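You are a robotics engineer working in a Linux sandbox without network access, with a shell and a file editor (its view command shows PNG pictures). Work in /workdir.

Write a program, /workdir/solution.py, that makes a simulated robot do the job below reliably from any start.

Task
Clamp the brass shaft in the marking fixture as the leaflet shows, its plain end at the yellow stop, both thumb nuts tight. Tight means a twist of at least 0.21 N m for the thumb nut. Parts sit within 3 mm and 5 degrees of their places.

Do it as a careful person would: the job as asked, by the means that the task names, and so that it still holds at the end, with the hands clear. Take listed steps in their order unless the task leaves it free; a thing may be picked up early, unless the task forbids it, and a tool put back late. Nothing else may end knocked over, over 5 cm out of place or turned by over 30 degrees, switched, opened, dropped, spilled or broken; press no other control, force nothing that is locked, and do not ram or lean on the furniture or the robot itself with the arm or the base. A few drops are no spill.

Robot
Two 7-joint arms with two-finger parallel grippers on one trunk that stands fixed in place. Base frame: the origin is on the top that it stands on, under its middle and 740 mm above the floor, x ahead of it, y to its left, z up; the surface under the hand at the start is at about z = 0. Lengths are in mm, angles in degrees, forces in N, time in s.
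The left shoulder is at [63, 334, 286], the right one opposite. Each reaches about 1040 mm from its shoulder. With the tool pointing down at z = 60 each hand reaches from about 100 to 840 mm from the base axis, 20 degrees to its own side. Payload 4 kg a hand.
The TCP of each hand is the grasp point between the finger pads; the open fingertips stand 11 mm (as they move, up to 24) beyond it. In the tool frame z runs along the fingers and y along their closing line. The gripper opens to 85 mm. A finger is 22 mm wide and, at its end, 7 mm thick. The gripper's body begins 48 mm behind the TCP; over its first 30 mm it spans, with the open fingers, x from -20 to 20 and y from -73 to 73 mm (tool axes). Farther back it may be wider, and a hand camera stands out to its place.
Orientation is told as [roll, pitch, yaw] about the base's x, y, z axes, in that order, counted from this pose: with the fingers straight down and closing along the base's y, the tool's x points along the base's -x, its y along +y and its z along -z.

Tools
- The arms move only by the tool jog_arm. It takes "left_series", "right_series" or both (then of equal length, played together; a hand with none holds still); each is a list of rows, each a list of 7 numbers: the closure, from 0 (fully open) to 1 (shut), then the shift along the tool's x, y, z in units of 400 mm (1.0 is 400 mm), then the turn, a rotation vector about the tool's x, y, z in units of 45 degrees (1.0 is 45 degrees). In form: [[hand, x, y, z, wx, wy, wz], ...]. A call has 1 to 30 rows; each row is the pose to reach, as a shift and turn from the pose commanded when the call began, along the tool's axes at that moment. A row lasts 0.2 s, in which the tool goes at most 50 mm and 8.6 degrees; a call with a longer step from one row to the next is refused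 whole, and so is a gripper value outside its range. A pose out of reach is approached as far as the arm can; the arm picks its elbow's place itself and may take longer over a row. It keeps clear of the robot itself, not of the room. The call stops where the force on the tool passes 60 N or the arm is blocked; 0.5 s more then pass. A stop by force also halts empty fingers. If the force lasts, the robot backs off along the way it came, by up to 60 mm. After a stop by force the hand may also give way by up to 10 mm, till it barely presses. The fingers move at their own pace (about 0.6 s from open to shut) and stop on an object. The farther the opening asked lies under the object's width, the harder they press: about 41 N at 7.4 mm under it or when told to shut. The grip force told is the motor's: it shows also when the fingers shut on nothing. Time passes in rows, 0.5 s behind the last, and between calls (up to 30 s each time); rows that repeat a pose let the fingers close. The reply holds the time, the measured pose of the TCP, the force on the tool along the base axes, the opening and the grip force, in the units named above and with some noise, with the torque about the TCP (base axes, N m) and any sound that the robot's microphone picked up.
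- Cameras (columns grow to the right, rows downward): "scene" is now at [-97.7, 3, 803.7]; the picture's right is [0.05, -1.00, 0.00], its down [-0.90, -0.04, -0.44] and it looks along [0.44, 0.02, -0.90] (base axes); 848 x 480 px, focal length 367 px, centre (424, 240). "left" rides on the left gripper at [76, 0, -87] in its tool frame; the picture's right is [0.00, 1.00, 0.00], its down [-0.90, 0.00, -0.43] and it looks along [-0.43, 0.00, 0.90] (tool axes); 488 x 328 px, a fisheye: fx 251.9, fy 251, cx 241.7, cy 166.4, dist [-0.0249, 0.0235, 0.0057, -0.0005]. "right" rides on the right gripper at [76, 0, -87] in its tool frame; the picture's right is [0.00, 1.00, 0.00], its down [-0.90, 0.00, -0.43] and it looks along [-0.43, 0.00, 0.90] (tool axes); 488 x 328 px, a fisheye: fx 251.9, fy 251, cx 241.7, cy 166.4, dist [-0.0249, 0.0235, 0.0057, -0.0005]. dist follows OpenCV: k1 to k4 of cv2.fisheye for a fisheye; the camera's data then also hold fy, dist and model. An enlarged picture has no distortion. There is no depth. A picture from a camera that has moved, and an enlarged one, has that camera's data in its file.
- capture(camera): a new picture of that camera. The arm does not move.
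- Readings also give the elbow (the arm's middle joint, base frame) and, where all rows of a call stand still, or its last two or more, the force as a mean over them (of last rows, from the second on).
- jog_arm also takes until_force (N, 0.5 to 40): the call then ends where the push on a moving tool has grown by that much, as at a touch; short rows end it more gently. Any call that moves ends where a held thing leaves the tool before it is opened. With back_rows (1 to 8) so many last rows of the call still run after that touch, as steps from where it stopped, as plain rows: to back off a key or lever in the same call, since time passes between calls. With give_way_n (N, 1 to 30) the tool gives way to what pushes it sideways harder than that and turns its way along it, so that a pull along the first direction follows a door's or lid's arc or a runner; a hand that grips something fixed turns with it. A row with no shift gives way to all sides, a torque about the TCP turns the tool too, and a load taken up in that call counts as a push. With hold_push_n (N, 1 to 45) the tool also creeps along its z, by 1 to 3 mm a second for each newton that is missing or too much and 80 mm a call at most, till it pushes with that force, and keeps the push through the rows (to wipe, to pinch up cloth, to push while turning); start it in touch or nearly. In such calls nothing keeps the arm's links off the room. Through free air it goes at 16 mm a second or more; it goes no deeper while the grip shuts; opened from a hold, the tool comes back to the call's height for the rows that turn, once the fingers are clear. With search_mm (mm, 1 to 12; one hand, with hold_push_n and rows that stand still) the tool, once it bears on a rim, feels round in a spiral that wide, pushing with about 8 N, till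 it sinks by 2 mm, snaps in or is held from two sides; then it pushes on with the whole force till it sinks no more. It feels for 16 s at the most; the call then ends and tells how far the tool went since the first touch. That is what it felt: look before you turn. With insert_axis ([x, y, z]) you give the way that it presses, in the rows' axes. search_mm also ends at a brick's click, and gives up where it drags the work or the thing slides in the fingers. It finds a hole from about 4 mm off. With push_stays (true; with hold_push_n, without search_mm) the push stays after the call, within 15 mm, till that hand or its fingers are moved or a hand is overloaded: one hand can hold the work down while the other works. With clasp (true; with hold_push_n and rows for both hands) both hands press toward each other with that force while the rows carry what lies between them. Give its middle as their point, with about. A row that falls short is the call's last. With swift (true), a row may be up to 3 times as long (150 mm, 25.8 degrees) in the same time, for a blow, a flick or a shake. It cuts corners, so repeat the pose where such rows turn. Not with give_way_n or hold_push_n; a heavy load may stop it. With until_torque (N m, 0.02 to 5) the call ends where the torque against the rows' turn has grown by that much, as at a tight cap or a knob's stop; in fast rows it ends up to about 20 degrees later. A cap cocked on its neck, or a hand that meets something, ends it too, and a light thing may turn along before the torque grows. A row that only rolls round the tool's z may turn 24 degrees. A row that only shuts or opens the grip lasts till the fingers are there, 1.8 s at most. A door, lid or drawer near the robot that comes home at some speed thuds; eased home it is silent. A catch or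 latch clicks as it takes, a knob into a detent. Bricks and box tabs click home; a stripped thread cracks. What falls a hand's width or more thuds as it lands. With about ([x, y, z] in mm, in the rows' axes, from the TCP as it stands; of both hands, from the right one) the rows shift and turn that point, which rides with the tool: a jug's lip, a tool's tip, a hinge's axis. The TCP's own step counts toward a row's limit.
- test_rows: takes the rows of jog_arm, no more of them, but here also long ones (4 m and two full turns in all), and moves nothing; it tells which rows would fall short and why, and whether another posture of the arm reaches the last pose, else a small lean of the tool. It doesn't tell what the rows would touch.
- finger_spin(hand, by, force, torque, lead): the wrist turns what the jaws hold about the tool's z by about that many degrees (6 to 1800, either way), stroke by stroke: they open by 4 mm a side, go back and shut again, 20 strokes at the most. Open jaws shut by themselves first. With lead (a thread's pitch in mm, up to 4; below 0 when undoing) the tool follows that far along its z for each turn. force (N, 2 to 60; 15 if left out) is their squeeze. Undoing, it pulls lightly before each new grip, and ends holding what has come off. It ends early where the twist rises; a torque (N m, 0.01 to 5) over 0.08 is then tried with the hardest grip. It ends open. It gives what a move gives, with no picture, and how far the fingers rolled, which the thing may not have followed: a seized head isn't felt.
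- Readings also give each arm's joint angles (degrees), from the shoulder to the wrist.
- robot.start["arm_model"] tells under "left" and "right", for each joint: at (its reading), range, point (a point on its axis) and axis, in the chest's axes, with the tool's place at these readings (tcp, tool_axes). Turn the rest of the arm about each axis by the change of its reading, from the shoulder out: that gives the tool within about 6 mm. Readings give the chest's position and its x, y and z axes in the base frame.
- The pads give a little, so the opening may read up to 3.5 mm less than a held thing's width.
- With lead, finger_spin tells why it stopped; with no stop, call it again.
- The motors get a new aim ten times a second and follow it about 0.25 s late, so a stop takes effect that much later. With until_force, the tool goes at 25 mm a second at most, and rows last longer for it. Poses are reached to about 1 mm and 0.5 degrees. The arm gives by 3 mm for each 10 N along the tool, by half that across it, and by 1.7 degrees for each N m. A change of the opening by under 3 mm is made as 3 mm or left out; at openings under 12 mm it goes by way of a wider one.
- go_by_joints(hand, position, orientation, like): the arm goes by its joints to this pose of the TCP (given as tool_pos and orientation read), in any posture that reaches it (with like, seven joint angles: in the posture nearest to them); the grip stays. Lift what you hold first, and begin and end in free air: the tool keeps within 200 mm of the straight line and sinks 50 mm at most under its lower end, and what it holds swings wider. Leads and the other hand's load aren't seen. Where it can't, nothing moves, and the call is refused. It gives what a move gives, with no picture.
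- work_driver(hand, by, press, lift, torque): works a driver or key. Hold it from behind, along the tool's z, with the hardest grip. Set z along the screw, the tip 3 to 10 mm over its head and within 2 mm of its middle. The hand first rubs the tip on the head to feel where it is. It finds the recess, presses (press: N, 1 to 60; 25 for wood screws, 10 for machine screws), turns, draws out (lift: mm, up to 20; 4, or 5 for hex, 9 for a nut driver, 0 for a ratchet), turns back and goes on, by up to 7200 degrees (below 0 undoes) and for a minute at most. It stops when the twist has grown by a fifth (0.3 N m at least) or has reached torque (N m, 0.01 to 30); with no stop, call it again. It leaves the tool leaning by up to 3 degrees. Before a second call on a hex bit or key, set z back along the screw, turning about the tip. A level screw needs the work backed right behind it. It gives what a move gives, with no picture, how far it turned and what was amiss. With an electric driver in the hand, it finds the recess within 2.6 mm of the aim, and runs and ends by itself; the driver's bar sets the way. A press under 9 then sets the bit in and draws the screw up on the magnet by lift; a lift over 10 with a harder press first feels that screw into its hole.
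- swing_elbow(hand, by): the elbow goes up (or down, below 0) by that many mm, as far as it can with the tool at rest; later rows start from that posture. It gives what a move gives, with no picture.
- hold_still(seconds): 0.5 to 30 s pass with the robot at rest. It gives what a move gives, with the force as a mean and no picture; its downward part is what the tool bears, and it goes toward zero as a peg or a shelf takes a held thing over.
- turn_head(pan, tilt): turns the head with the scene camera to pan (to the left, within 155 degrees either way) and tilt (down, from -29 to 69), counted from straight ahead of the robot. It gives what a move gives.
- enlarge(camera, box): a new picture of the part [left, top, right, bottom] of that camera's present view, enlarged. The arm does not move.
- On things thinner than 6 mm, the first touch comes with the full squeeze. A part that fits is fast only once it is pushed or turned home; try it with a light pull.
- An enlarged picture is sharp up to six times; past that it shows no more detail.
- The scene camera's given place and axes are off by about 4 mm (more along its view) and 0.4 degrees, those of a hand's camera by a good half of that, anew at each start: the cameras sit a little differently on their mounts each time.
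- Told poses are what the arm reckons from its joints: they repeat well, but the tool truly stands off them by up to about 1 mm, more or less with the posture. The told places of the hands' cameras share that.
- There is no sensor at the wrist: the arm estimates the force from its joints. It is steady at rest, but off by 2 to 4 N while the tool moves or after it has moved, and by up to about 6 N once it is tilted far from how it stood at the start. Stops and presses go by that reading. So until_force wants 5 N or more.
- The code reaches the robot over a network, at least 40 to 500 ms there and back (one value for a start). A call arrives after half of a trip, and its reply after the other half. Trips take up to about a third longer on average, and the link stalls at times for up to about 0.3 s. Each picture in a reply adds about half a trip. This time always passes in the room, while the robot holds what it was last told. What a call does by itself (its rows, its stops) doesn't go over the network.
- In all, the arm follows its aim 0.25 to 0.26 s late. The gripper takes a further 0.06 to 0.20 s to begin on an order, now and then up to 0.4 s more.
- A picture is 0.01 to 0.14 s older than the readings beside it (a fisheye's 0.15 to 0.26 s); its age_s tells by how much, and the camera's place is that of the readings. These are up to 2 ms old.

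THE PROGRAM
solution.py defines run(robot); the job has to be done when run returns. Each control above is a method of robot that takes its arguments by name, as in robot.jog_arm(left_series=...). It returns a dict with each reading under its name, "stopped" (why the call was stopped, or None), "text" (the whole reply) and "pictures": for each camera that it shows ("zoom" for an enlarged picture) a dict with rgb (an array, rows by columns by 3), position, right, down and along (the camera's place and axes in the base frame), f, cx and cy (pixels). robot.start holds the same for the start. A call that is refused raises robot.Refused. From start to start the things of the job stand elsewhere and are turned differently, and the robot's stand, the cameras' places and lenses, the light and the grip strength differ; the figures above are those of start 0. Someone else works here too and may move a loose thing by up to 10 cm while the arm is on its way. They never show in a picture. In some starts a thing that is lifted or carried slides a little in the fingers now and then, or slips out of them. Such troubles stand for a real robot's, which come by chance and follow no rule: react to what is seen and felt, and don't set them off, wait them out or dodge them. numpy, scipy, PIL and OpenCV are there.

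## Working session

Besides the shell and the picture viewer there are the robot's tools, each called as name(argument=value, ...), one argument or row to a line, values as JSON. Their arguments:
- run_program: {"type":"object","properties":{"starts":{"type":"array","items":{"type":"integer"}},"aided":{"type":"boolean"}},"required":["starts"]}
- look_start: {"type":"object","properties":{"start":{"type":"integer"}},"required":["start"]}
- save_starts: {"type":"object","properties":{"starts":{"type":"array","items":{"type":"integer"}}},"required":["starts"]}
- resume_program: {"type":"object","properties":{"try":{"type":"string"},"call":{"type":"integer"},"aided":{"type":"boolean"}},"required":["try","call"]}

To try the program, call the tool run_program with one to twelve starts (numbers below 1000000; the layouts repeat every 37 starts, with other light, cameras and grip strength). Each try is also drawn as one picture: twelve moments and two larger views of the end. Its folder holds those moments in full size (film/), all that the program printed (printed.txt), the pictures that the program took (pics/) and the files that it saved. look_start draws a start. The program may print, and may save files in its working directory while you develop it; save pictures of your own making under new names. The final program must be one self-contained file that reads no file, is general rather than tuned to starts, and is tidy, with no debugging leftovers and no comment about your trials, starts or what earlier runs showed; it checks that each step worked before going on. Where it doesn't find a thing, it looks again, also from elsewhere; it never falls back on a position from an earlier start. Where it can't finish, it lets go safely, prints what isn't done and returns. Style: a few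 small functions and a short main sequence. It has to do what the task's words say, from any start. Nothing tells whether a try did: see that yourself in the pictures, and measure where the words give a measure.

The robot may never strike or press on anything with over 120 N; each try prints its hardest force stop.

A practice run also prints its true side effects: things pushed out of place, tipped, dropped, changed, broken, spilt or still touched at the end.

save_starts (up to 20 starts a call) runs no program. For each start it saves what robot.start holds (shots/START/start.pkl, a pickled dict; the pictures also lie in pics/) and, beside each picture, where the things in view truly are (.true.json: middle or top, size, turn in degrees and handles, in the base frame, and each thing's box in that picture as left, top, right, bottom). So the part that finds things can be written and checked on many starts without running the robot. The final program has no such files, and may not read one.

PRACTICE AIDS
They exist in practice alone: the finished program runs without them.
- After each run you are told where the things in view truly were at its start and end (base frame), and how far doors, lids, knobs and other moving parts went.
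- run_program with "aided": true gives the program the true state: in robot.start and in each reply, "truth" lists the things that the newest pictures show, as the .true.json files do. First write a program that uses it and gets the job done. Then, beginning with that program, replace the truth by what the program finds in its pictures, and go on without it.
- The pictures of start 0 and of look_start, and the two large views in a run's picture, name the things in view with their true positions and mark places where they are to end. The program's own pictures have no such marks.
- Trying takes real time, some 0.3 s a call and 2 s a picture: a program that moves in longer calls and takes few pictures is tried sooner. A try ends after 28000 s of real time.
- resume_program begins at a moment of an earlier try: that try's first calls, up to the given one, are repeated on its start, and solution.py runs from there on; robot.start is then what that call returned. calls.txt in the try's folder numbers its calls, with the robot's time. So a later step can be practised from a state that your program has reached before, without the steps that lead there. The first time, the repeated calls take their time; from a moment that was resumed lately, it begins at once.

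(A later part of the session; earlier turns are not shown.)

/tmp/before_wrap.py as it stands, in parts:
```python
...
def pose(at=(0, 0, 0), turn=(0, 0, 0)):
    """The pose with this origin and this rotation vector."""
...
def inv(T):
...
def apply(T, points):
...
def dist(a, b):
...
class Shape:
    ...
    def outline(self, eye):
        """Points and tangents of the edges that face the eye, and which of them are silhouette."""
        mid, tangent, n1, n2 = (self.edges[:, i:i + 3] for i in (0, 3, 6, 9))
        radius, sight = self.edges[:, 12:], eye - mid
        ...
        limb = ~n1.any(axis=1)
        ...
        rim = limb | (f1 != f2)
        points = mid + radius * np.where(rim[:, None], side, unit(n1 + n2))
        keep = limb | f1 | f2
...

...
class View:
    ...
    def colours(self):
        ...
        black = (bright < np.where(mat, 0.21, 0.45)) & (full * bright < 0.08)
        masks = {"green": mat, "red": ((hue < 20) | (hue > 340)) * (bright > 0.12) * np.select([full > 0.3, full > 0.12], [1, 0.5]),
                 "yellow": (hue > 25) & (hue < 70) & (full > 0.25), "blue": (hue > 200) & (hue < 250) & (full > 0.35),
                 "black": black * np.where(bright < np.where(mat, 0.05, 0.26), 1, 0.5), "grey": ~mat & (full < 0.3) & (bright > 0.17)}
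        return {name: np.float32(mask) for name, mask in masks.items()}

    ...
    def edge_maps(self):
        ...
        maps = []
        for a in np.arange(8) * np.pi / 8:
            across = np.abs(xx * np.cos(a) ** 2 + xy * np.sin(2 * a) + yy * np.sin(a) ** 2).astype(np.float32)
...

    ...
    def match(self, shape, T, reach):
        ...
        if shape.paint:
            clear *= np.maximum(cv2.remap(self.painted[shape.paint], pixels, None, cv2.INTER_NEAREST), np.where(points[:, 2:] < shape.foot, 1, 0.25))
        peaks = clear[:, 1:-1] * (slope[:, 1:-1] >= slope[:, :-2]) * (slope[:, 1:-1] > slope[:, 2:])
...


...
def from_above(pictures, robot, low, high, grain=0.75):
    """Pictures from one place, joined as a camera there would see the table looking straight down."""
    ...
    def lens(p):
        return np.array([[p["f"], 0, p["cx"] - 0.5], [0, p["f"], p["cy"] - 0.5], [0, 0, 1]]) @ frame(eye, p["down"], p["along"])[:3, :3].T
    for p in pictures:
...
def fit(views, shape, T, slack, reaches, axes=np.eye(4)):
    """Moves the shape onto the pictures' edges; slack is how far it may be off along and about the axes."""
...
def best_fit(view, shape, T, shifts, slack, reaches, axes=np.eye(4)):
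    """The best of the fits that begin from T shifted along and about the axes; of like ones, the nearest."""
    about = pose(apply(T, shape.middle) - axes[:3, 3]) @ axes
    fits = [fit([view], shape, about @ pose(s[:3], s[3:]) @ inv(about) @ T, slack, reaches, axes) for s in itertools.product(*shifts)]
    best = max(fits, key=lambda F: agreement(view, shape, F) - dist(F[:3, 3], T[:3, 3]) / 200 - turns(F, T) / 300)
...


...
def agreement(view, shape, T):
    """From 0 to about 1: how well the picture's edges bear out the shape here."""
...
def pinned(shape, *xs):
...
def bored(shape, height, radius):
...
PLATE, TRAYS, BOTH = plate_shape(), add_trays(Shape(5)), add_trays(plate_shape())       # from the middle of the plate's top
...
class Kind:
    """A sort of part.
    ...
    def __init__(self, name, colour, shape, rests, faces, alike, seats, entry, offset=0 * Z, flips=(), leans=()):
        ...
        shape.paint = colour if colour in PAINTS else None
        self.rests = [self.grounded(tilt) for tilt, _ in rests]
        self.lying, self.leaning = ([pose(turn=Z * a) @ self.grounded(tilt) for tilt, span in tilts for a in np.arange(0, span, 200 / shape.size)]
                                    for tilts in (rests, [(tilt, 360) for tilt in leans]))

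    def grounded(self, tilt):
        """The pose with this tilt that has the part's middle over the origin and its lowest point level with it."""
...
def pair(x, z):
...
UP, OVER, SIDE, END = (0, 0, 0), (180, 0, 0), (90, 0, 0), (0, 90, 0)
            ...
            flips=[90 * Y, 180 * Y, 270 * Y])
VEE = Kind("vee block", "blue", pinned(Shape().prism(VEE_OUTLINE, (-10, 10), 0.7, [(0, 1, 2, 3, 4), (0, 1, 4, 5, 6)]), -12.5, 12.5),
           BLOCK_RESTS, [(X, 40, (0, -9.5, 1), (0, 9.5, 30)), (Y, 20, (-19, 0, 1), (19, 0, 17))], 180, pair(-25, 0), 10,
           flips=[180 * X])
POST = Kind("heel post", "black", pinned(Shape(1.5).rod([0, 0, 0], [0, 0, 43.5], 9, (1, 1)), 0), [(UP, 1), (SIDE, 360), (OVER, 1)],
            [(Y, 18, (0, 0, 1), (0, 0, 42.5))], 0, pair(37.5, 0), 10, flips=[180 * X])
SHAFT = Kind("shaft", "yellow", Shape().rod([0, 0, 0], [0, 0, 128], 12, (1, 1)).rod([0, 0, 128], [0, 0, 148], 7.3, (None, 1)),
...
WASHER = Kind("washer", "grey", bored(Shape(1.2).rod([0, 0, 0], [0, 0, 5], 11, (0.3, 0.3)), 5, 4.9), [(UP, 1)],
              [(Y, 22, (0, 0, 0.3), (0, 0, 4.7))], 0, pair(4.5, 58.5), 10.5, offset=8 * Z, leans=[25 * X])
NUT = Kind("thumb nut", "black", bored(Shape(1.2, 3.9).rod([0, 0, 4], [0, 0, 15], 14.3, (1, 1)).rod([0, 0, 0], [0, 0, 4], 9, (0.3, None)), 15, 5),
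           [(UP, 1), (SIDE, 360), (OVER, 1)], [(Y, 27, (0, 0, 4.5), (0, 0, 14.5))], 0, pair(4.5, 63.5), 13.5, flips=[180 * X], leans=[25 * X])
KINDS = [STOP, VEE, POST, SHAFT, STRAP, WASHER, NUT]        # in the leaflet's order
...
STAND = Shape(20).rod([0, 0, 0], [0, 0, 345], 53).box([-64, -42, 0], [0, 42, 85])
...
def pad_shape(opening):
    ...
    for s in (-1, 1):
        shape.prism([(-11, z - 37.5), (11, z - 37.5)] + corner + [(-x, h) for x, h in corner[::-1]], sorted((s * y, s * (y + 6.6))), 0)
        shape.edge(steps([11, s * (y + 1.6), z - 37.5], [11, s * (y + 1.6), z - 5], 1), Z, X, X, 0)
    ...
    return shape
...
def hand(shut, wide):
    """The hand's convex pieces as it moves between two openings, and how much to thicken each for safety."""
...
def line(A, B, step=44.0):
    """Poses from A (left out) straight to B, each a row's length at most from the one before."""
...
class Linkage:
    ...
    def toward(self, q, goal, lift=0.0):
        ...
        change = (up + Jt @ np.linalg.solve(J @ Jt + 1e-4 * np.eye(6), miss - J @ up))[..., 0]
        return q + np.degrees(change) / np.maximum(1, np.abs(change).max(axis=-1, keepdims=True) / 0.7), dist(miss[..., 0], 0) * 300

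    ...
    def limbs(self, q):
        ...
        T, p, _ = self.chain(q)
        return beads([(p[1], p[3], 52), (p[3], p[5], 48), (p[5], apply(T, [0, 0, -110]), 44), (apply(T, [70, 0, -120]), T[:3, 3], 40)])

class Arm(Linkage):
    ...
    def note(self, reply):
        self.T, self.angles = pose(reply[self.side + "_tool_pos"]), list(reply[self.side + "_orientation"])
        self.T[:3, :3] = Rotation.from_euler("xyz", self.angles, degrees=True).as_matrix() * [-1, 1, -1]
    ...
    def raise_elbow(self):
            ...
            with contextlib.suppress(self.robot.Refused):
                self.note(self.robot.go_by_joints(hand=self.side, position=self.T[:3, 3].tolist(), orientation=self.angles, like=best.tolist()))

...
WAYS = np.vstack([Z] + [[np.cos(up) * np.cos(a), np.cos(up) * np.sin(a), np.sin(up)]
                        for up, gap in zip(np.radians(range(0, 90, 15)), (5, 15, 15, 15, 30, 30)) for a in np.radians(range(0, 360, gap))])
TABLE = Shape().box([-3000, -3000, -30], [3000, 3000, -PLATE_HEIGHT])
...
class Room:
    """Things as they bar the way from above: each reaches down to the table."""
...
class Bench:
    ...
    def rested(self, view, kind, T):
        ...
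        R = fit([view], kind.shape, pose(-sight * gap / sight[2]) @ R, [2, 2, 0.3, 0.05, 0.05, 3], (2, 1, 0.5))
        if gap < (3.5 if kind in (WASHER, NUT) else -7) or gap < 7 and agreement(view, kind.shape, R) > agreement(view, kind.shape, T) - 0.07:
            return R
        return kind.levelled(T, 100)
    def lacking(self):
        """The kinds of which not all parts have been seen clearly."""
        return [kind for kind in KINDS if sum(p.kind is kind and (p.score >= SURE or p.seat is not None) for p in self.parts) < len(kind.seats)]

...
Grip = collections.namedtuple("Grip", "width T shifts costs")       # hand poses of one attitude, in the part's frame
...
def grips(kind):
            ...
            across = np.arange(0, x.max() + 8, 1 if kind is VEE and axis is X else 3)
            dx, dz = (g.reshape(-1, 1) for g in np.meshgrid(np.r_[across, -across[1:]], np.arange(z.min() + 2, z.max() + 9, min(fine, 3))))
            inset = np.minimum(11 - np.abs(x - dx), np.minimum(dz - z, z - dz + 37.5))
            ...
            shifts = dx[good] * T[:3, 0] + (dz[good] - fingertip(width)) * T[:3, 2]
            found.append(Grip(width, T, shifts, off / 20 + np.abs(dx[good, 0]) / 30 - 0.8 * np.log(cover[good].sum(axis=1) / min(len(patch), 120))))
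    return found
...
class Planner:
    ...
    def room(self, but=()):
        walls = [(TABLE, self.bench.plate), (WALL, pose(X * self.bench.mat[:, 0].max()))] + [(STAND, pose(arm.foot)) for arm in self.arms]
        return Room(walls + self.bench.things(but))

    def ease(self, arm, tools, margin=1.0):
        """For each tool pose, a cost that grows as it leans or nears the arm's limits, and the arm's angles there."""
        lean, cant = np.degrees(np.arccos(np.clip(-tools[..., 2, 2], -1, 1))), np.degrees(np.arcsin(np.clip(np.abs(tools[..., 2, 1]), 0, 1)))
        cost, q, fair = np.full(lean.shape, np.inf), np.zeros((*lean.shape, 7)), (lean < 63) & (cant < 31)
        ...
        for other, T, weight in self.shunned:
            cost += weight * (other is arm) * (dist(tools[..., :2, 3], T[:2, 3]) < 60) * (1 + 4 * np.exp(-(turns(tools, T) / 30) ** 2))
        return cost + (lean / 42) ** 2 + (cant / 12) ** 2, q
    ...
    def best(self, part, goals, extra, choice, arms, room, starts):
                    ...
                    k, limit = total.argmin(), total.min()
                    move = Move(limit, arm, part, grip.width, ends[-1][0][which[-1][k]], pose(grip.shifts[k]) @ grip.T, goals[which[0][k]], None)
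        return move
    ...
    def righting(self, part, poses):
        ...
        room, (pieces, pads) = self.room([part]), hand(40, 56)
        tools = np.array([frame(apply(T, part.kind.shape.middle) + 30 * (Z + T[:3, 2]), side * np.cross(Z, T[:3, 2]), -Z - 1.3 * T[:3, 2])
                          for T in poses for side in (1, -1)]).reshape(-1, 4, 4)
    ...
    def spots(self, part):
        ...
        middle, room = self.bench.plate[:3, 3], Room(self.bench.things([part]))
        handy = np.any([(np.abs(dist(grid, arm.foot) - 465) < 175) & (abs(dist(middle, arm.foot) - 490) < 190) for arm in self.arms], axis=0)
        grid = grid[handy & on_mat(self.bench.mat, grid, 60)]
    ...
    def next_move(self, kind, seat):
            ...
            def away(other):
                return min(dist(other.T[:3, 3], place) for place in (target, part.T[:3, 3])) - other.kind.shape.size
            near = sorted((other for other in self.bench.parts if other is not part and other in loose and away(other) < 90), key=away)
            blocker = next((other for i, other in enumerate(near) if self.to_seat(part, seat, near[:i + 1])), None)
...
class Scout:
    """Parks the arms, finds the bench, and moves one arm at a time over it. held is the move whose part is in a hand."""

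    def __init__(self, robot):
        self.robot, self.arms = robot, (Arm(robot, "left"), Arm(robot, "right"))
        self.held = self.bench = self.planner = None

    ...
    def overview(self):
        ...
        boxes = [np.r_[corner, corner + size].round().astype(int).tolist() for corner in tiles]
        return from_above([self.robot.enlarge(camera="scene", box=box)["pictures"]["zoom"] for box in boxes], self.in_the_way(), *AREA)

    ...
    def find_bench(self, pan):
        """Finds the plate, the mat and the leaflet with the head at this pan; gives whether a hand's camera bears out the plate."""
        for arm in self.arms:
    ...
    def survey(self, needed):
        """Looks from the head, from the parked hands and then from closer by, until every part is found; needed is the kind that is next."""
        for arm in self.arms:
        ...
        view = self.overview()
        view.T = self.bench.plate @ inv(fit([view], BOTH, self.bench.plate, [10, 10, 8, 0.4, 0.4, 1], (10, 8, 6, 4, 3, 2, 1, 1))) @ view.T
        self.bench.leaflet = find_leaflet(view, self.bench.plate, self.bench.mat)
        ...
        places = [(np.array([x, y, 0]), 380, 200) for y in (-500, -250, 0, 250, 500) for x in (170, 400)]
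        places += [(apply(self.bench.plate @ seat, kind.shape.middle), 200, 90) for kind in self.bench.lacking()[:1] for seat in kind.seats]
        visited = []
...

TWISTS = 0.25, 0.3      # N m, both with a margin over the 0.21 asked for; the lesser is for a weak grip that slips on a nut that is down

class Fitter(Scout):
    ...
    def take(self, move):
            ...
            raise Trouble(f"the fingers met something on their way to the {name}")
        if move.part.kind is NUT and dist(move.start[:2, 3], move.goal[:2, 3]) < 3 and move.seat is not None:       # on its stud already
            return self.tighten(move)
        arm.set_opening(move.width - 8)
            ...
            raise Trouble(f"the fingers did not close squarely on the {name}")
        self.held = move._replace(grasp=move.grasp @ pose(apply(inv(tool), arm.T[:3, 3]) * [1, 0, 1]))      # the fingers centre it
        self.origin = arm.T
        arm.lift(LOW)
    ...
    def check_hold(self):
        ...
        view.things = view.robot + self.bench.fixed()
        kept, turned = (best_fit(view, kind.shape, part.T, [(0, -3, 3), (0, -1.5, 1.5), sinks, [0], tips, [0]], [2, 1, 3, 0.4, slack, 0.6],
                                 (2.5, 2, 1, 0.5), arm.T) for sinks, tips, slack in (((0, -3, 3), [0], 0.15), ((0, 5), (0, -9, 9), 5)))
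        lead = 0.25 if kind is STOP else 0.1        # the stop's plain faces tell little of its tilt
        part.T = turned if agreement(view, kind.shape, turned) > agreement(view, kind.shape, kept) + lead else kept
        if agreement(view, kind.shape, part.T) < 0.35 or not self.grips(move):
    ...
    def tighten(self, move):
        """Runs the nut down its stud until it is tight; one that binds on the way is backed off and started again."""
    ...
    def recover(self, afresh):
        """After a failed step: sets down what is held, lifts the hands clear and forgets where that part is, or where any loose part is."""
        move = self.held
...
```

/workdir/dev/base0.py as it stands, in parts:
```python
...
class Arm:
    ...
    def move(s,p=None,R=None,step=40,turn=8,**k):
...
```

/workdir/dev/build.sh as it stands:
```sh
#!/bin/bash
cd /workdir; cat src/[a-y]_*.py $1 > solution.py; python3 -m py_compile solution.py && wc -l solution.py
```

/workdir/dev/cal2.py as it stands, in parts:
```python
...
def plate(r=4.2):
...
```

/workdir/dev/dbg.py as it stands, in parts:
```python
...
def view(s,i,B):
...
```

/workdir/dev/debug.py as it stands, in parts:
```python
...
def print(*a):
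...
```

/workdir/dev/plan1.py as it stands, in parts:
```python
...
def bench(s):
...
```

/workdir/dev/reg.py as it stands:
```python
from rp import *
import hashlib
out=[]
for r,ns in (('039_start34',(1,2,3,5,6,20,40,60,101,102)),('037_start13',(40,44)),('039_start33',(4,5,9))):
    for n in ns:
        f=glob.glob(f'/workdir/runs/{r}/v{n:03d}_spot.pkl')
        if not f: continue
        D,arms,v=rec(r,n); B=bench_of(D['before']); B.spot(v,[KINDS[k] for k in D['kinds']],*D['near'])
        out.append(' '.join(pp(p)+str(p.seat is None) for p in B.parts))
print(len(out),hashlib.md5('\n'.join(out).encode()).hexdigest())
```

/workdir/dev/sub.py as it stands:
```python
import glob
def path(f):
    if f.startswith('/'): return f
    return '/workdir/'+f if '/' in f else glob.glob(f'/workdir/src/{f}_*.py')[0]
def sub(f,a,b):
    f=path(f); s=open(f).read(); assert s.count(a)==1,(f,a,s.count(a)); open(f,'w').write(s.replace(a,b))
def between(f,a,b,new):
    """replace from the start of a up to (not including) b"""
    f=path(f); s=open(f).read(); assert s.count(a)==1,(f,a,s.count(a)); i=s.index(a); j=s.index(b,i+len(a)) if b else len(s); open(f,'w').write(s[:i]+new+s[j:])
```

```bash
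cd /workdir; dev/py - <<'E'
from sub import *
def brk(f,a,b,col=None):
    """breaks the line between a and b, aligning b under the innermost open bracket"""
    p=path(f); s=open(p).read(); k=a+' '+b; assert s.count(k)==1,(k,s.count(k)); i=s.index(k)+len(a); line=s[s.rfind('\n',0,i)+1:i]; st=[]
    for j,c in enumerate(line):
        if c in '([{': st.append(j)
        elif c in ')]}' and st: st.pop()
    if col is None: col=st[-1]+1 if st else len(line)-len(line.lstrip())
    open(p,'w').write(s[:i]+'\n'+' '*col+s[i+1:])
brk('c','masks = {"green": mat,','"red"')
brk('c','0.05, 0.26), 1, 0.5),','"grey"')
brk('c','None, cv2.INTER_NEAREST),','np.where')
brk('c','[0, p["f"], p["cy"] - 0.5],','[0, 0, 1]]) @')
brk('c','slack, reaches, axes)','for s in')
brk('d','self.grounded(tilt)','for tilt, span in tilts')
sub('d','''VEE = Kind("vee block", "blue", pinned(''','''VEE = Kind("vee block", "blue",\n           pinned(''')
sub('d','''9, (1, 1)), 0), [(UP, 1), (SIDE, 360), (OVER, 1)],\n            [(Y, 18''','''9, (1, 1)), 0),\n            [(UP, 1), (SIDE, 360), (OVER, 1)], [(Y, 18''')
brk('d','NUT = Kind("thumb nut", "black",','bored(')
brk('d','pair(4.5, 63.5), 13.5,','flips')
brk('e','corner[::-1]],','sorted')
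sub('f','''        return q + np.degrees(change) / np.maximum(1, np.abs(change).max(axis=-1, keepdims=True) / 0.7), dist(miss[..., 0], 0) * 300''','''        excess = np.maximum(1, np.abs(change).max(axis=-1, keepdims=True) / 0.7)
        return q + np.degrees(change) / excess, dist(miss[..., 0], 0) * 300''')
brk('f','-110]), 44),','(apply')
brk('f','position=self.T[:3, 3].tolist(),','orientation')
brk('g','(5, 15, 15, 15, 30, 30))','for a in')
sub('g','''        if gap < (3.5 if kind in (WASHER, NUT) else -7) or gap < 7 and agreement(view, kind.shape, R) > agreement(view, kind.shape, T) - 0.07:
''','''        surely = gap < (3.5 if kind in (WASHER, NUT) else -7)
        if surely or gap < 7 and agreement(view, kind.shape, R) > agreement(view, kind.shape, T) - 0.07:
''')
brk('g','return [kind for kind in KINDS','if sum(p.kind is kind')
sub('h','''            dx, dz = (g.reshape(-1, 1) for g in np.meshgrid(np.r_[across, -across[1:]], np.arange(z.min() + 2, z.max() + 9, min(fine, 3))))''',
'''            depths = np.arange(z.min() + 2, z.max() + 9, min(fine, 3))
            dx, dz = (g.reshape(-1, 1) for g in np.meshgrid(np.r_[across, -across[1:]], depths))''')
sub('h','''            found.append(Grip(width, T, shifts, off / 20 + np.abs(dx[good, 0]) / 30 - 0.8 * np.log(cover[good].sum(axis=1) / min(len(patch), 120))))''',
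'''            costs = off / 20 + np.abs(dx[good, 0]) / 30 - 0.8 * np.log(cover[good].sum(axis=1) / min(len(patch), 120))
            found.append(Grip(width, T, shifts, costs))''')
sub('h','''.max()))] + [(STAND, pose(arm.foot)) for arm in self.arms]
        return Room(walls + self''','''.max()))]
        return Room(walls + [(STAND, pose(arm.foot)) for arm in self.arms] + self''')
sub('h','''        lean, cant = np.degrees(np.arccos(np.clip(-tools[..., 2, 2], -1, 1))), np''','''        lean = np.degrees(np.arccos(np.clip(-tools[..., 2, 2], -1, 1)))
        cant = np''')
sub('h','''            cost += weight * (other is arm) * (dist(tools[..., :2, 3], T[:2, 3]) < 60) * (''','''            there = (other is arm) * (dist(tools[..., :2, 3], T[:2, 3]) < 60)
            cost += weight * there * (''')
brk('h','ends[-1][0][which[-1][k]],','pose(grip')
brk('h','30 * (Z + T[:3, 2]),','side *')
brk('h','- 490) < 190)','for arm in')
brk('h','other in loose and away(other) < 90),','key=away')
sub('i','''        return from_above([self.robot.enlarge(camera="scene", box=box)["pictures"]["zoom"] for box in boxes], self''','''        pictures = [self.robot.enlarge(camera="scene", box=box)["pictures"]["zoom"] for box in boxes]
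        return from_above(pictures, self''')
sub('i',"with the head at this pan; gives whether a hand's camera bears out the plate.","with the head at this pan; gives whether a closer look bears that out.")
sub('i',"until every part is found; needed is the kind that is next.","until all parts, above all the needed kind, are found.")
sub('i','''        view.T = self.bench.plate @ inv(fit([view], BOTH, self.bench.plate, [10, 10, 8, 0.4, 0.4, 1], (10, 8, 6, 4, 3, 2, 1, 1))) @ view.T''',
'''        seen = fit([view], BOTH, self.bench.plate, [10, 10, 8, 0.4, 0.4, 1], (10, 8, 6, 4, 3, 2, 1, 1))
        view.T = self.bench.plate @ inv(seen) @ view.T''')
brk('i','200, 90)','for kind in')
sub('j','''TWISTS = 0.25, 0.3      # N m, both with a margin over the 0.21 asked for; the lesser is for a weak grip that slips on a nut that is down''','''TWISTS = 0.25, 0.3      # N m, both over the 0.21 asked for; the lesser is for a weak grip that slips on a nut that is down''')
sub('j','''and move.seat is not None:       # on its stud already
            return self.tighten(move)''','''and move.seat is not None:
            return self.tighten(move)       # it is on its stud already''')
sub('j','''        self.held = move._replace(grasp=move.grasp @ pose(apply(inv(tool), arm.T[:3, 3]) * [1, 0, 1]))      # the fingers centre it
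        self.origin = arm.T''','''        off = apply(inv(tool), arm.T[:3, 3]) * [1, 0, 1]        # along their closing line the fingers centre it
        self.held, self.origin = move._replace(grasp=move.grasp @ pose(off)), arm.T''')
between('j','        kept, turned = (best_fit','        lead =','''        kept, turned = (best_fit(view, kind.shape, part.T, [(0, -3, 3), (0, -1.5, 1.5), sinks, [0], tips, [0]],
                                 [2, 1, 3, 0.4, slack, 0.6], (2.5, 2, 1, 0.5), arm.T)
                        for sinks, tips, slack in (((0, -3, 3), [0], 0.15), ((0, 5), (0, -9, 9), 5)))
''')
sub('j',"After a failed step: sets down what is held, lifts the hands clear and forgets where that part is, or where any loose part is.","After a failed step: sets down what is held, lifts the hands clear and forgets that part, or all loose ones.")
sub('i','self.held = self.bench = self.planner = None','self.held = self.origin = self.bench = self.planner = None')
sub('i','''    """Parks the arms, finds the bench, and moves one arm at a time over it. held is the move whose part is in a hand."""''','''    """Parks the arms, finds the bench, and moves one arm at a time over it.

    held is the move whose part is in a hand, origin the pose in which the hand took it.
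    """''')
E
dev/build.sh src/z_main.py; grep -c '.\{131,\}' solution.py; dev/py dev/reg.py; python3 - <<'E'
import ast,difflib
a,b=(ast.unparse(ast.parse(open(f).read())).splitlines() for f in ('/tmp/before_wrap.py','/workdir/solution.py'))
for l in difflib.unified_diff(a,b,lineterm='',n=0):
    if l[0] in '+-': print(l[:200])
E
grep -n -B3 -A2 "^# -----" solution.py | cut -c1-70 | head -90
```

```text
1738 solution.py
1
15 d228fc45f4307684ef2dfa12d443812d
--- 
+++ 
-        return (q + np.degrees(change) / np.maximum(1, np.abs(change).max(axis=-1, keepdims=True) / 0.7), dist(miss[..., 0], 0) * 300)
+        excess = np.maximum(1, np.abs(change).max(axis=-1, keepdims=True) / 0.7)
+        return (q + np.degrees(change) / excess, dist(miss[..., 0], 0) * 300)
-        if gap < (3.5 if kind in (WASHER, NUT) else -7) or (gap < 7 and agreement(view, kind.shape, R) > agreement(view, kind.shape, T) - 0.07):
+        surely = gap < (3.5 if kind in (WASHER, NUT) else -7)
+        if surely or (gap < 7 and agreement(view, kind.shape, R) > agreement(view, kind.shape, T) - 0.07):
-            dx, dz = (g.reshape(-1, 1) for g in np.meshgrid(np.r_[across, -across[1:]], np.arange(z.min() + 2, z.max() + 9, min(fine, 3))))
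+            depths = np.arange(z.min() + 2, z.max() + 9, min(fine, 3))
+            dx, dz = (g.reshape(-1, 1) for g in np.meshgrid(np.r_[across, -across[1:]], depths))
-            found.append(Grip(width, T, shifts, off / 20 + np.abs(dx[good, 0]) / 30 - 0.8 * np.log(cover[good].sum(axis=1) / min(len(patch), 120))))
+            costs = off / 20 + np.abs(dx[good, 0]) / 30 - 0.8 * np.log(cover[good].sum(axis=1) / min(len(patch), 120))
+            found.append(Grip(width, T, shifts, costs))
-        walls = [(TABLE, self.bench.plate), (WALL, pose(X * self.bench.mat[:, 0].max()))] + [(STAND, pose(arm.foot)) for arm in self.arms]
-        return Room(walls + self.bench.things(but))
+        walls = [(TABLE, self.bench.plate), (WALL, pose(X * self.bench.mat[:, 0].max()))]
+        return Room(walls + [(STAND, pose(arm.foot)) for arm in self.arms] + self.bench.things(but))
-        lean, cant = (np.degrees(np.arccos(np.clip(-tools[..., 2, 2], -1, 1))), np.degrees(np.arcsin(np.clip(np.abs(tools[..., 2, 1]), 0, 1))))
+        lean = np.degrees(np.arccos(np.clip(-tools[..., 2, 2], -1, 1)))
+        cant = np.degrees(np.arcsin(np.clip(np.abs(tools[..., 2, 1]), 0, 1)))
-            cost += weight * (other is arm) * (dist(tools[..., :2, 3], T[:2, 3]) < 60) * (1 + 4 * np.exp(-(turns(tools, T) / 30) ** 2))
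+            there = (other is arm) * (dist(tools[..., :2, 3], T[:2, 3]) < 60)
+            cost += weight * there * (1 + 4 * np.exp(-(turns(tools, T) / 30) ** 2))
-    """Parks the arms, finds the bench, and moves one arm at a time over it. held is the move whose part is in a hand."""
+    """Parks the arms, finds the bench, and moves one arm at a time over it.
+
+    held is the move whose part is in a hand, origin the pose in which the hand took it.
+    """
-        self.held = self.bench = self.planner = None
+        self.held = self.origin = self.bench = self.planner = None
-        return from_above([self.robot.enlarge(camera='scene', box=box)['pictures']['zoom'] for box in boxes], self.in_the_way(), *AREA)
+        pictures = [self.robot.enlarge(camera='scene', box=box)['pictures']['zoom'] for box in boxes]
+        return from_above(pictures, self.in_the_way(), *AREA)
-        """Finds the plate, the mat and the leaflet with the head at this pan; gives whether a hand's camera bears out the plate."""
+        """Finds the plate, the mat and the leaflet with the head at this pan; gives whether a closer look bears that out."""
-        """Looks from the head, from the parked hands and then from closer by, until every part is found; needed is the kind that is next."""
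+        """Looks from the head, from the parked hands and then from closer by, until all parts, above all the needed kind, are found."""
-        view.T = self.bench.plate @ inv(fit([view], BOTH, self.bench.plate, [10, 10, 8, 0.4, 0.4, 1], (10, 8, 6, 4, 3, 2, 1, 1))) @ view.T
+        seen = fit([view], BOTH, self.bench.plate, [10, 10, 8, 0.4, 0.4, 1], (10, 8, 6, 4, 3, 2, 1, 1))
+        view.T = self.bench.plate @ inv(seen) @ view.T
-        self.held = move._replace(grasp=move.grasp @ pose(apply(inv(tool), arm.T[:3, 3]) * [1, 0, 1]))
-        self.origin = arm.T
+        off = apply(inv(tool), arm.T[:3, 3]) * [1, 0, 1]
+        self.held, self.origin = (move._replace(grasp=move.grasp @ pose(off)), arm.T)
-        """After a failed step: sets down what is held, lifts the hands clear and forgets where that part is, or where any loose part is."""
+        """After a failed step: sets down what is held, lifts the hands clear and forgets that part, or all loose ones."""
14-from scipy.spatial import ConvexHull
15-from scipy.spatial.transform import Rotation
16-
17:# ---------------------------------------------------------------- 
18-
19-X, Y, Z = np.eye(3)
--
78-    return np.linspace(a, b, 2 * n + 1)[1::2]
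79-
80-
81:# ---------------------------------------------------------------- 
82-
83-class Shape:
--
187-        return (np.maximum(enter, 0) < np.minimum(leave, 0.9)).any
188-
189-
190:# ----------------------------------------------------------------
191-
192-MAT = (0.27, 0.36, 0.313)      # the mat's colour in white light
--
410-    hint = 0.6 * (np.minimum(found[foot], 0.6) - 0.16).sum() / max
411-    return (found[rim].sum() + 0.4 * (found[~rim & ~foot] - 0.25).
412-
413:# ----------------------------------------------------------------
414-
415-def slab(x, y, low, high):
--
538-KINDS = [STOP, VEE, POST, SHAFT, STRAP, WASHER, NUT]        # in t
539-
540-
541:# ----------------------------------------------------------------
542-
543-SURE, LIKELY = 0.6, 0.38      # scores
--
655-    return score * min(1, share / 0.6) * (1 if kind.tilt(T) < 11 e
656-
657-
658:# ----------------------------------------------------------------
659-
660-WRIST = 310         # from the TCP back to the wrist joint
--
723-    return (dist(balls[:, None, :3], others[:, :3]) - balls[:, Non
724-
725-
726:# ----------------------------------------------------------------
727-
728-PITCH = 1.25        # of the nuts' thread
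--
944-                                                  orientation=self
945-
946-
947:# ----------------------------------------------------------------
948-
949-WAYS = np.vstack([Z] + [[np.cos(up) * np.cos(a), np.cos(up) * np.s
--
1139-        self.note_seated()
1140-
1141-
1142:# ---------------------------------------------------------------
1143-
1144-Grip = collections.namedtuple("Grip", "width T shifts costs")    
--
1376-        return min(filter(None, moves), key=lambda move: move.cos
1377-
1378-
1379:# ---------------------------------------------------------------
1380-
1381-AREA = np.array([[-110, -740], [620, 700]])       # the part of t
--
1524-                self.inspect(arm, point, radius, KINDS if doubtfu
1525-
1526-
1527:# ---------------------------------------------------------------
1528-
1529-TWISTS = 0.25, 0.3      # N m, both over the 0.21 asked for; the 
--
1703-        self.held, self.bench.parts = None, [part for part in sel
1704-
1705-
1706:# ---------------------------------------------------------------
1707-
1708-def fill(fitter, kind, seat):
```

```bash
cd /workdir; dev/py - <<'E'
from sub import *
sub('i',"until all parts, above all the needed kind, are found.","until the needed kind and all others are found.")
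s=open(path('c')).read(); open(path('c'),'w').write(s.rstrip('\n')+'\n\n\n')
E
dev/build.sh src/z_main.py; grep -c '.\{131,\}' solution.py; grep -nE "open\(|pickle|truth|import " solution.py; cp solution.py old/final_v1.py; cp -r src old/src_v1; tail -32 solution.py
```

```text
1739 solution.py
0
7:import collections
8:import contextlib
9:import functools
10:import itertools
12:import cv2
13:import numpy as np
14:from scipy.spatial import ConvexHull
15:from scipy.spatial.transform import Rotation

def fill(fitter, kind, seat):
    """Fills one seat, with a somewhat different plan after each failure."""
    for attempt in range(14):
        try:
            move = fitter.approach(kind, seat)
            if move:
                fitter.take(move)
            if fitter.held:
                fitter.put()
        except (Trouble, fitter.robot.Refused) as trouble:
            print(f"Trying again: {trouble}.")
            fitter.recover(afresh=attempt % 2 == 1)
        if fitter.bench.filled(seat):
            fitter.planner.shunned.clear()
            return
    raise Trouble(f"the {kind.name} could not be put in its place")


def run(robot):
    fitter, to_do = Fitter(robot), [(kind, seat) for kind in KINDS for seat in kind.seats]
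    try:
        fitter.get_ready()
        while to_do:
            fill(fitter, *to_do[0])
            to_do.pop(0)
        print("The shaft is clamped and both thumb nuts are tight.")
    except (Trouble, robot.Refused) as trouble:
        print(f"Stopped, as {trouble}. Not fitted: {', '.join(kind.name for kind, _ in to_do)}.")
    for arm in fitter.arms if fitter.planner else ():
        with contextlib.suppress(Trouble, robot.Refused):
            fitter.park(arm)
```

run_program(
  starts=[101,202,303,404,505,606],
)

```text
start 101: the program ran to its end; ended at 1402 s after 942 calls; force stops 0; side effects: clamp nut on the floor; picture: runs/040_start101/film.png
truly, at the start (base frame, mm): end stop middle [206.0, 337.0, 10.0], turned -50.0 degrees; turned brass shaft middle [440.0, -174.0, 12.0], turned -119.0 degrees; vee block middle [435.0, 445.0, 21.0], turned 29.0 degrees; heel post middle [259.0, 567.0, 27.0], turned 104.0 degrees; clamp strap middle [458.0, 12.0, 8.0], turned 1.0 degrees; thick washer middle [275.0, 12.0, 9.0], turned -52.0 degrees; vee block middle [450.0, 216.0, 21.0], turned -176.0 degrees; heel post middle [152.0, 377.0, 27.0], turned -132.0 degrees; clamp strap middle [171.0, 59.0, 8.0], turned -166.0 degrees; thick washer middle [261.0, -77.0, 9.0], turned -89.0 degrees; thumb nut middle [284.0, -195.0, 14.0], turned -180.0 degrees; thumb nut middle [167.0, -193.0, 8.0], turned 53.0 degrees; leaflet middle [599.0, 218.0, 133.0], turned -88.0 degrees
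truly, at the end (base frame, mm): end stop middle [280.0, 119.0, 33.0], turned 90.0 degrees; turned brass shaft middle [280.0, 202.0, 49.0], turned -90.0 degrees; vee block middle [280.0, 245.0, 28.0], turned 90.0 degrees; heel post middle [343.0, 145.0, 34.0], turned 104.0 degrees; clamp strap middle [311.0, 145.0, 68.0], turned -90.0 degrees; thick washer middle [309.0, 244.0, 78.0], turned -48.0 degrees; vee block middle [280.0, 145.0, 28.0], turned 90.0 degrees; heel post middle [342.0, 245.0, 34.0], turned -132.0 degrees; clamp strap middle [311.0, 245.0, 68.0], turned -90.0 degrees; thick washer middle [309.0, 145.0, 78.0], turned -140.0 degrees; thumb nut middle [86.0, -760.0, -726.0], turned -97.0 degrees; thumb nut middle [309.0, 145.0, 88.0], turned 6.0 degrees
Trying again: the right arm did not arrive (stopped in row 4 (right hand): the held thing left the tool; the commanded pose is now the measured one).
Trying again: the right arm did not arrive (stopped in row 12 (right hand): the held thing left the tool; the commanded pose is now the measured one).
Trying again: the left arm did not arrive (stopped in row 1 (left hand): the held thing left the tool; the commanded pose is now the measured one).
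Stopped, as the thumb nut could not be put in its place. Not fitted: thumb nut.

start 202: the program ran to its end; ended at 1232 s after 545 calls; force stops 0; side effects: none; picture: runs/040_start202/film.png
truly, at the start (base frame, mm): end stop middle [144.0, 276.0, 26.0], turned -51.0 degrees; turned brass shaft middle [275.0, -313.0, 23.0], turned -90.0 degrees; vee block middle [372.0, 157.0, 21.0], turned -26.0 degrees; heel post middle [348.0, 92.0, 27.0], turned 123.0 degrees; clamp strap middle [439.0, -304.0, 8.0], turned 176.0 degrees; thick washer middle [234.0, -236.0, 9.0], turned -79.0 degrees; vee block middle [147.0, 154.0, 21.0], turned -25.0 degrees; heel post middle [126.0, -10.0, 27.0], turned -59.0 degrees; clamp strap middle [313.0, -439.0, 8.0], turned 87.0 degrees; thick washer middle [232.0, -285.0, 9.0], turned -82.0 degrees; thumb nut middle [140.0, -259.0, 8.0], turned -118.0 degrees; thumb nut middle [225.0, -333.0, 14.0], turned 57.0 degrees; leaflet middle [529.0, -19.0, 133.0], turned -87.0 degrees
truly, at the end (base frame, mm): end stop middle [230.0, -131.0, 33.0], turned -90.0 degrees; turned brass shaft middle [230.0, -48.0, 49.0], turned -90.0 degrees; vee block middle [230.0, -105.0, 28.0], turned -90.0 degrees; heel post middle [293.0, -105.0, 34.0], turned 124.0 degrees; clamp strap middle [262.0, -105.0, 68.0], turned -90.0 degrees; thick washer middle [258.0, -105.0, 78.0], turned -81.0 degrees; vee block middle [230.0, -5.0, 28.0], turned -90.0 degrees; heel post middle [292.0, -5.0, 34.0], turned -59.0 degrees; clamp strap middle [262.0, -5.0, 68.0], turned -90.0 degrees; thick washer middle [258.0, -5.0, 78.0], turned -75.0 degrees; thumb nut middle [259.0, -5.0, 88.0], turned 152.0 degrees; thumb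 nut middle [259.0, -105.0, 88.0], turned 17.0 degrees
The shaft is clamped and both thumb nuts are tight.

start 303: the program ran to its end; ended at 1687 s after 740 calls; force stops 0; side effects: none; picture: runs/040_start303/film.png
truly, at the start (base frame, mm): end stop middle [160.0, -227.0, 26.0], turned -73.0 degrees; turned brass shaft middle [359.0, -438.0, 18.0], turned 23.0 degrees; vee block middle [439.0, 8.0, 21.0], turned 160.0 degrees; heel post middle [141.0, 151.0, 27.0], turned -172.0 degrees; clamp strap middle [461.0, -538.0, 8.0], turned -95.0 degrees; thick washer middle [270.0, -371.0, 9.0], turned -86.0 degrees; vee block middle [416.0, -131.0, 21.0], turned -104.0 degrees; heel post middle [203.0, -4.0, 27.0], turned -117.0 degrees; clamp strap middle [394.0, -611.0, 8.0], turned 49.0 degrees; thick washer middle [255.0, -452.0, 13.0], turned -83.0 degrees; thumb nut middle [273.0, -521.0, 14.0], turned -172.0 degrees; thumb nut middle [242.0, -588.0, 8.0], turned -7.0 degrees; leaflet middle [594.0, -215.0, 133.0], turned -93.0 degrees
truly, at the end (base frame, mm): end stop middle [280.0, -282.0, 33.0], turned 90.0 degrees; turned brass shaft middle [280.0, -198.0, 49.0], turned -90.0 degrees; vee block middle [280.0, -255.0, 28.0], turned 90.0 degrees; heel post middle [342.0, -155.0, 34.0], turned -171.0 degrees; clamp strap middle [311.0, -255.0, 68.0], turned -89.0 degrees; thick washer middle [309.0, -155.0, 78.0], turned -89.0 degrees; vee block middle [280.0, -155.0, 28.0], turned -90.0 degrees; heel post middle [342.0, -255.0, 34.0], turned -119.0 degrees; clamp strap middle [312.0, -156.0, 68.0], turned -89.0 degrees; thick washer middle [309.0, -256.0, 78.0], turned -75.0 degrees; thumb nut middle [309.0,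 -255.0, 88.0], turned 120.0 degrees; thumb nut middle [309.0, -155.0, 88.0], turned -57.0 degrees
Trying again: the end stop could not be made out.
Trying again: the end stop could not be made out.
The shaft is clamped and both thumb nuts are tight.

start 404: the program ran to its end; ended at 1420 s after 678 calls; force stops 0; side effects: none; picture: runs/040_start404/film.png
truly, at the start (base frame, mm): end stop middle [134.0, 118.0, 26.0], turned -68.0 degrees; turned brass shaft middle [275.0, -313.0, 23.0], turned -90.0 degrees; vee block middle [216.0, 337.0, 21.0], turned 124.0 degrees; heel post middle [104.0, 261.0, 27.0], turned -138.0 degrees; clamp strap middle [439.0, -381.0, 8.0], turned -103.0 degrees; thick washer middle [224.0, -235.0, 9.0], turned -107.0 degrees; vee block middle [350.0, -182.0, 21.0], turned -29.0 degrees; heel post middle [301.0, -172.0, 31.0], turned 139.0 degrees; clamp strap middle [-23.0, -222.0, 8.0], turned -29.0 degrees; thick washer middle [210.0, -301.0, 13.0], turned -85.0 degrees; thumb nut middle [134.0, -271.0, 8.0], turned -95.0 degrees; thumb nut middle [162.0, -394.0, 8.0], turned 160.0 degrees; leaflet middle [507.0, 5.0, 133.0], turned -88.0 degrees
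truly, at the end (base frame, mm): end stop middle [230.0, -131.0, 33.0], turned -90.0 degrees; turned brass shaft middle [230.0, -47.0, 49.0], turned -90.0 degrees; vee block middle [230.0, -105.0, 28.0], turned -90.0 degrees; heel post middle [293.0, -5.0, 34.0], turned -139.0 degrees; clamp strap middle [262.0, -105.0, 68.0], turned -90.0 degrees; thick washer middle [259.0, -105.0, 78.0], turned -104.0 degrees; vee block middle [230.0, -5.0, 28.0], turned 90.0 degrees; heel post middle [293.0, -105.0, 34.0], turned 65.0 degrees; clamp strap middle [261.0, -5.0, 68.0], turned -91.0 degrees; thick washer middle [259.0, -5.0, 78.0], turned -76.0 degrees; thumb nut middle [259.0, -105.0, 88.0], turned 167.0 degrees; thumb nut middle [259.0, -5.0, 88.0], turned -164.0 degrees
Trying again: no way was found to bring the shaft to its place.
Trying again: no way was found to bring the shaft to its place.
The shaft is clamped and both thumb nuts are tight.

start 505: the program ran to its end; ended at 1276 s after 900 calls; force stops 0; side effects: none; picture: runs/040_start505/film.png
truly, at the start (base frame, mm): end stop middle [153.0, -149.0, 10.0], turned -57.0 degrees; turned brass shaft middle [229.0, -290.0, 12.0], turned -176.0 degrees; vee block middle [390.0, 26.0, 21.0], turned -68.0 degrees; heel post middle [352.0, 217.0, 27.0], turned 10.0 degrees; clamp strap middle [124.0, -580.0, 8.0], turned -39.0 degrees; thick washer middle [245.0, -344.0, 9.0], turned -81.0 degrees; vee block middle [383.0, -207.0, 21.0], turned 115.0 degrees; heel post middle [396.0, -138.0, 27.0], turned -144.0 degrees; clamp strap middle [433.0, -530.0, 8.0], turned 72.0 degrees; thick washer middle [197.0, -405.0, 9.0], turned -84.0 degrees; thumb nut middle [121.0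, -418.0, 8.0], turned 143.0 degrees; thumb nut middle [157.0, -486.0, 14.0], turned 85.0 degrees; leaflet middle [541.0, -229.0, 133.0], turned -87.0 degrees
truly, at the end (base frame, mm): end stop middle [230.0, -230.0, 33.0], turned -90.0 degrees; turned brass shaft middle [229.0, -290.0, 12.0], turned -176.0 degrees; vee block middle [230.0, -105.0, 28.0], turned -90.0 degrees; heel post middle [293.0, -205.0, 34.0], turned 10.0 degrees; clamp strap middle [124.0, -580.0, 8.0], turned -39.0 degrees; thick washer middle [245.0, -344.0, 9.0], turned -81.0 degrees; vee block middle [230.0, -205.0, 28.0], turned -90.0 degrees; heel post middle [292.0, -105.0, 34.0], turned 155.0 degrees; clamp strap middle [433.0, -530.0, 8.0], turned 72.0 degrees; thick washer middle [197.0, -405.0, 9.0], turned -84.0 degrees; thumb nut middle [121.0, -418.0, 8.0], turned 143.0 degrees; thumb nut middle [157.0, -486.0, 14.0], turned 85.0 degrees
Trying again: no way was found to bring the shaft to its place.
Trying again: no way was found to bring the shaft to its place.
Trying again: no way was found to bring the shaft to its place.
Trying again: no way was found to bring the shaft to its place.
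Trying again: no way was found to bring the shaft to its place.
Trying again: no way was found to bring the shaft to its place.
Trying again: no way was found to bring the shaft to its place.
Trying again: no way was found to bring the shaft to its place.
Trying again: no way was found to bring the shaft to its place.
Trying again: no way was found to bring the shaft to its place.
Trying again: no way was found to bring the shaft to its place.
Trying again: no way was found to bring the shaft to its place.
Trying again: no way was found to bring the shaft to its place.
Trying again: no way was found to bring the shaft to its place.
Stopped, as the shaft could not be put in its place. Not fitted: shaft, strap, strap, washer, washer, thumb nut, thumb nut.

start 606: the program ran to its end; ended at 1248 s after 626 calls; force stops 0; side effects: none; picture: runs/040_start606/film.png
truly, at the start (base frame, mm): end stop middle [223.0, 90.0, 28.0], turned -90.0 degrees; turned brass shaft middle [353.0, -434.0, 18.0], turned -145.0 degrees; vee block middle [428.0, 103.0, 21.0], turned 86.0 degrees; heel post middle [126.0, -30.0, 27.0], turned -64.0 degrees; clamp strap middle [149.0, -323.0, 8.0], turned 0.0 degrees; thick washer middle [255.0, -381.0, 18.0], turned -90.0 degrees; vee block middle [356.0, 211.0, 21.0], turned -145.0 degrees; heel post middle [411.0, -207.0, 27.0], turned 142.0 degrees; clamp strap middle [415.0, -520.0, 8.0], turned -89.0 degrees; thick washer middle [251.0, -419.0, 9.0], turned -92.0 degrees; thumb nut middle [201.0, -526.0, 8.0], turned -114.0 degrees; thumb nut middle [293.0, -606.0, 8.0], turned 153.0 degrees; leaflet middle [577.0, -196.0, 133.0], turned -100.0 degrees
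truly, at the end (base frame, mm): end stop middle [280.0, -281.0, 33.0], turned 90.0 degrees; turned brass shaft middle [280.0, -198.0, 49.0], turned -90.0 degrees; vee block middle [280.0, -255.0, 28.0], turned 90.0 degrees; heel post middle [342.0, -155.0, 34.0], turned -64.0 degrees; clamp strap middle [311.0, -155.0, 68.0], turned -90.0 degrees; thick washer middle [309.0, -255.0, 78.0], turned -90.0 degrees; vee block middle [280.0, -155.0, 28.0], turned 90.0 degrees; heel post middle [342.0, -255.0, 34.0], turned 143.0 degrees; clamp strap middle [311.0, -256.0, 68.0], turned -90.0 degrees; thick washer middle [309.0, -155.0, 78.0], turned -93.0 degrees; thumb nut middle [309.0, -155.0, 88.0], turned -14.0 degrees; thumb nut middle [309.0, -255.0, 88.0], turned 101.0 degrees
Trying again: the left arm did not arrive (stopped in row 3 (left hand): the held thing left the tool; the commanded pose is now the measured one).
Trying again: no way was found to bring the washer to its place.
Trying again: no way was found to bring the washer to its place.
The shaft is clamped and both thumb nuts are tight.
```

```bash
cd /workdir; ls runs/040_start101 | head; ls runs/040_start101/pics | wc -l; ls runs/040_start101/pics | tail -5; cat runs/040_start101/pics/$(ls runs/040_start101/pics | grep json | tail -1); echo; ls runs/040_start101/film; grep -n "finger_spin" runs/040_start101/calls.txt; sed -n '1,3p' runs/040_start101/calls.txt
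```

```text
calls.txt
film
film.png
pics
printed.txt
solution.py
392
972_zoom.png
976_zoom.json
976_zoom.png
986_zoom.json
986_zoom.png
{"position": [224.0, 72.2, 141.8], "right": [-0.4936, -0.8696, 0.0027], "down": [-0.6604, 0.3769, 0.6496], "along": [-0.5659, 0.3189, -0.7604], "f": 590.2, "cx": 245.9, "cy": 167.0, "age_s": 0.204}
00_0s.png
01_34s.png
02_98s.png
03_148s.png
04_238s.png
05_329s.png
06_508s.png
07_662s.png
08_905s.png
09_1016s.png
10_1251s.png
11_1402s.png
526:526 788.3 s finger_spin
527:527 859.5 s finger_spin
528:528 889.3 s finger_spin
530:530 904.8 s finger_spin
1 0.1 s test_rows
2 0.8 s jog_arm
3 4.0 s go_by_joints
```

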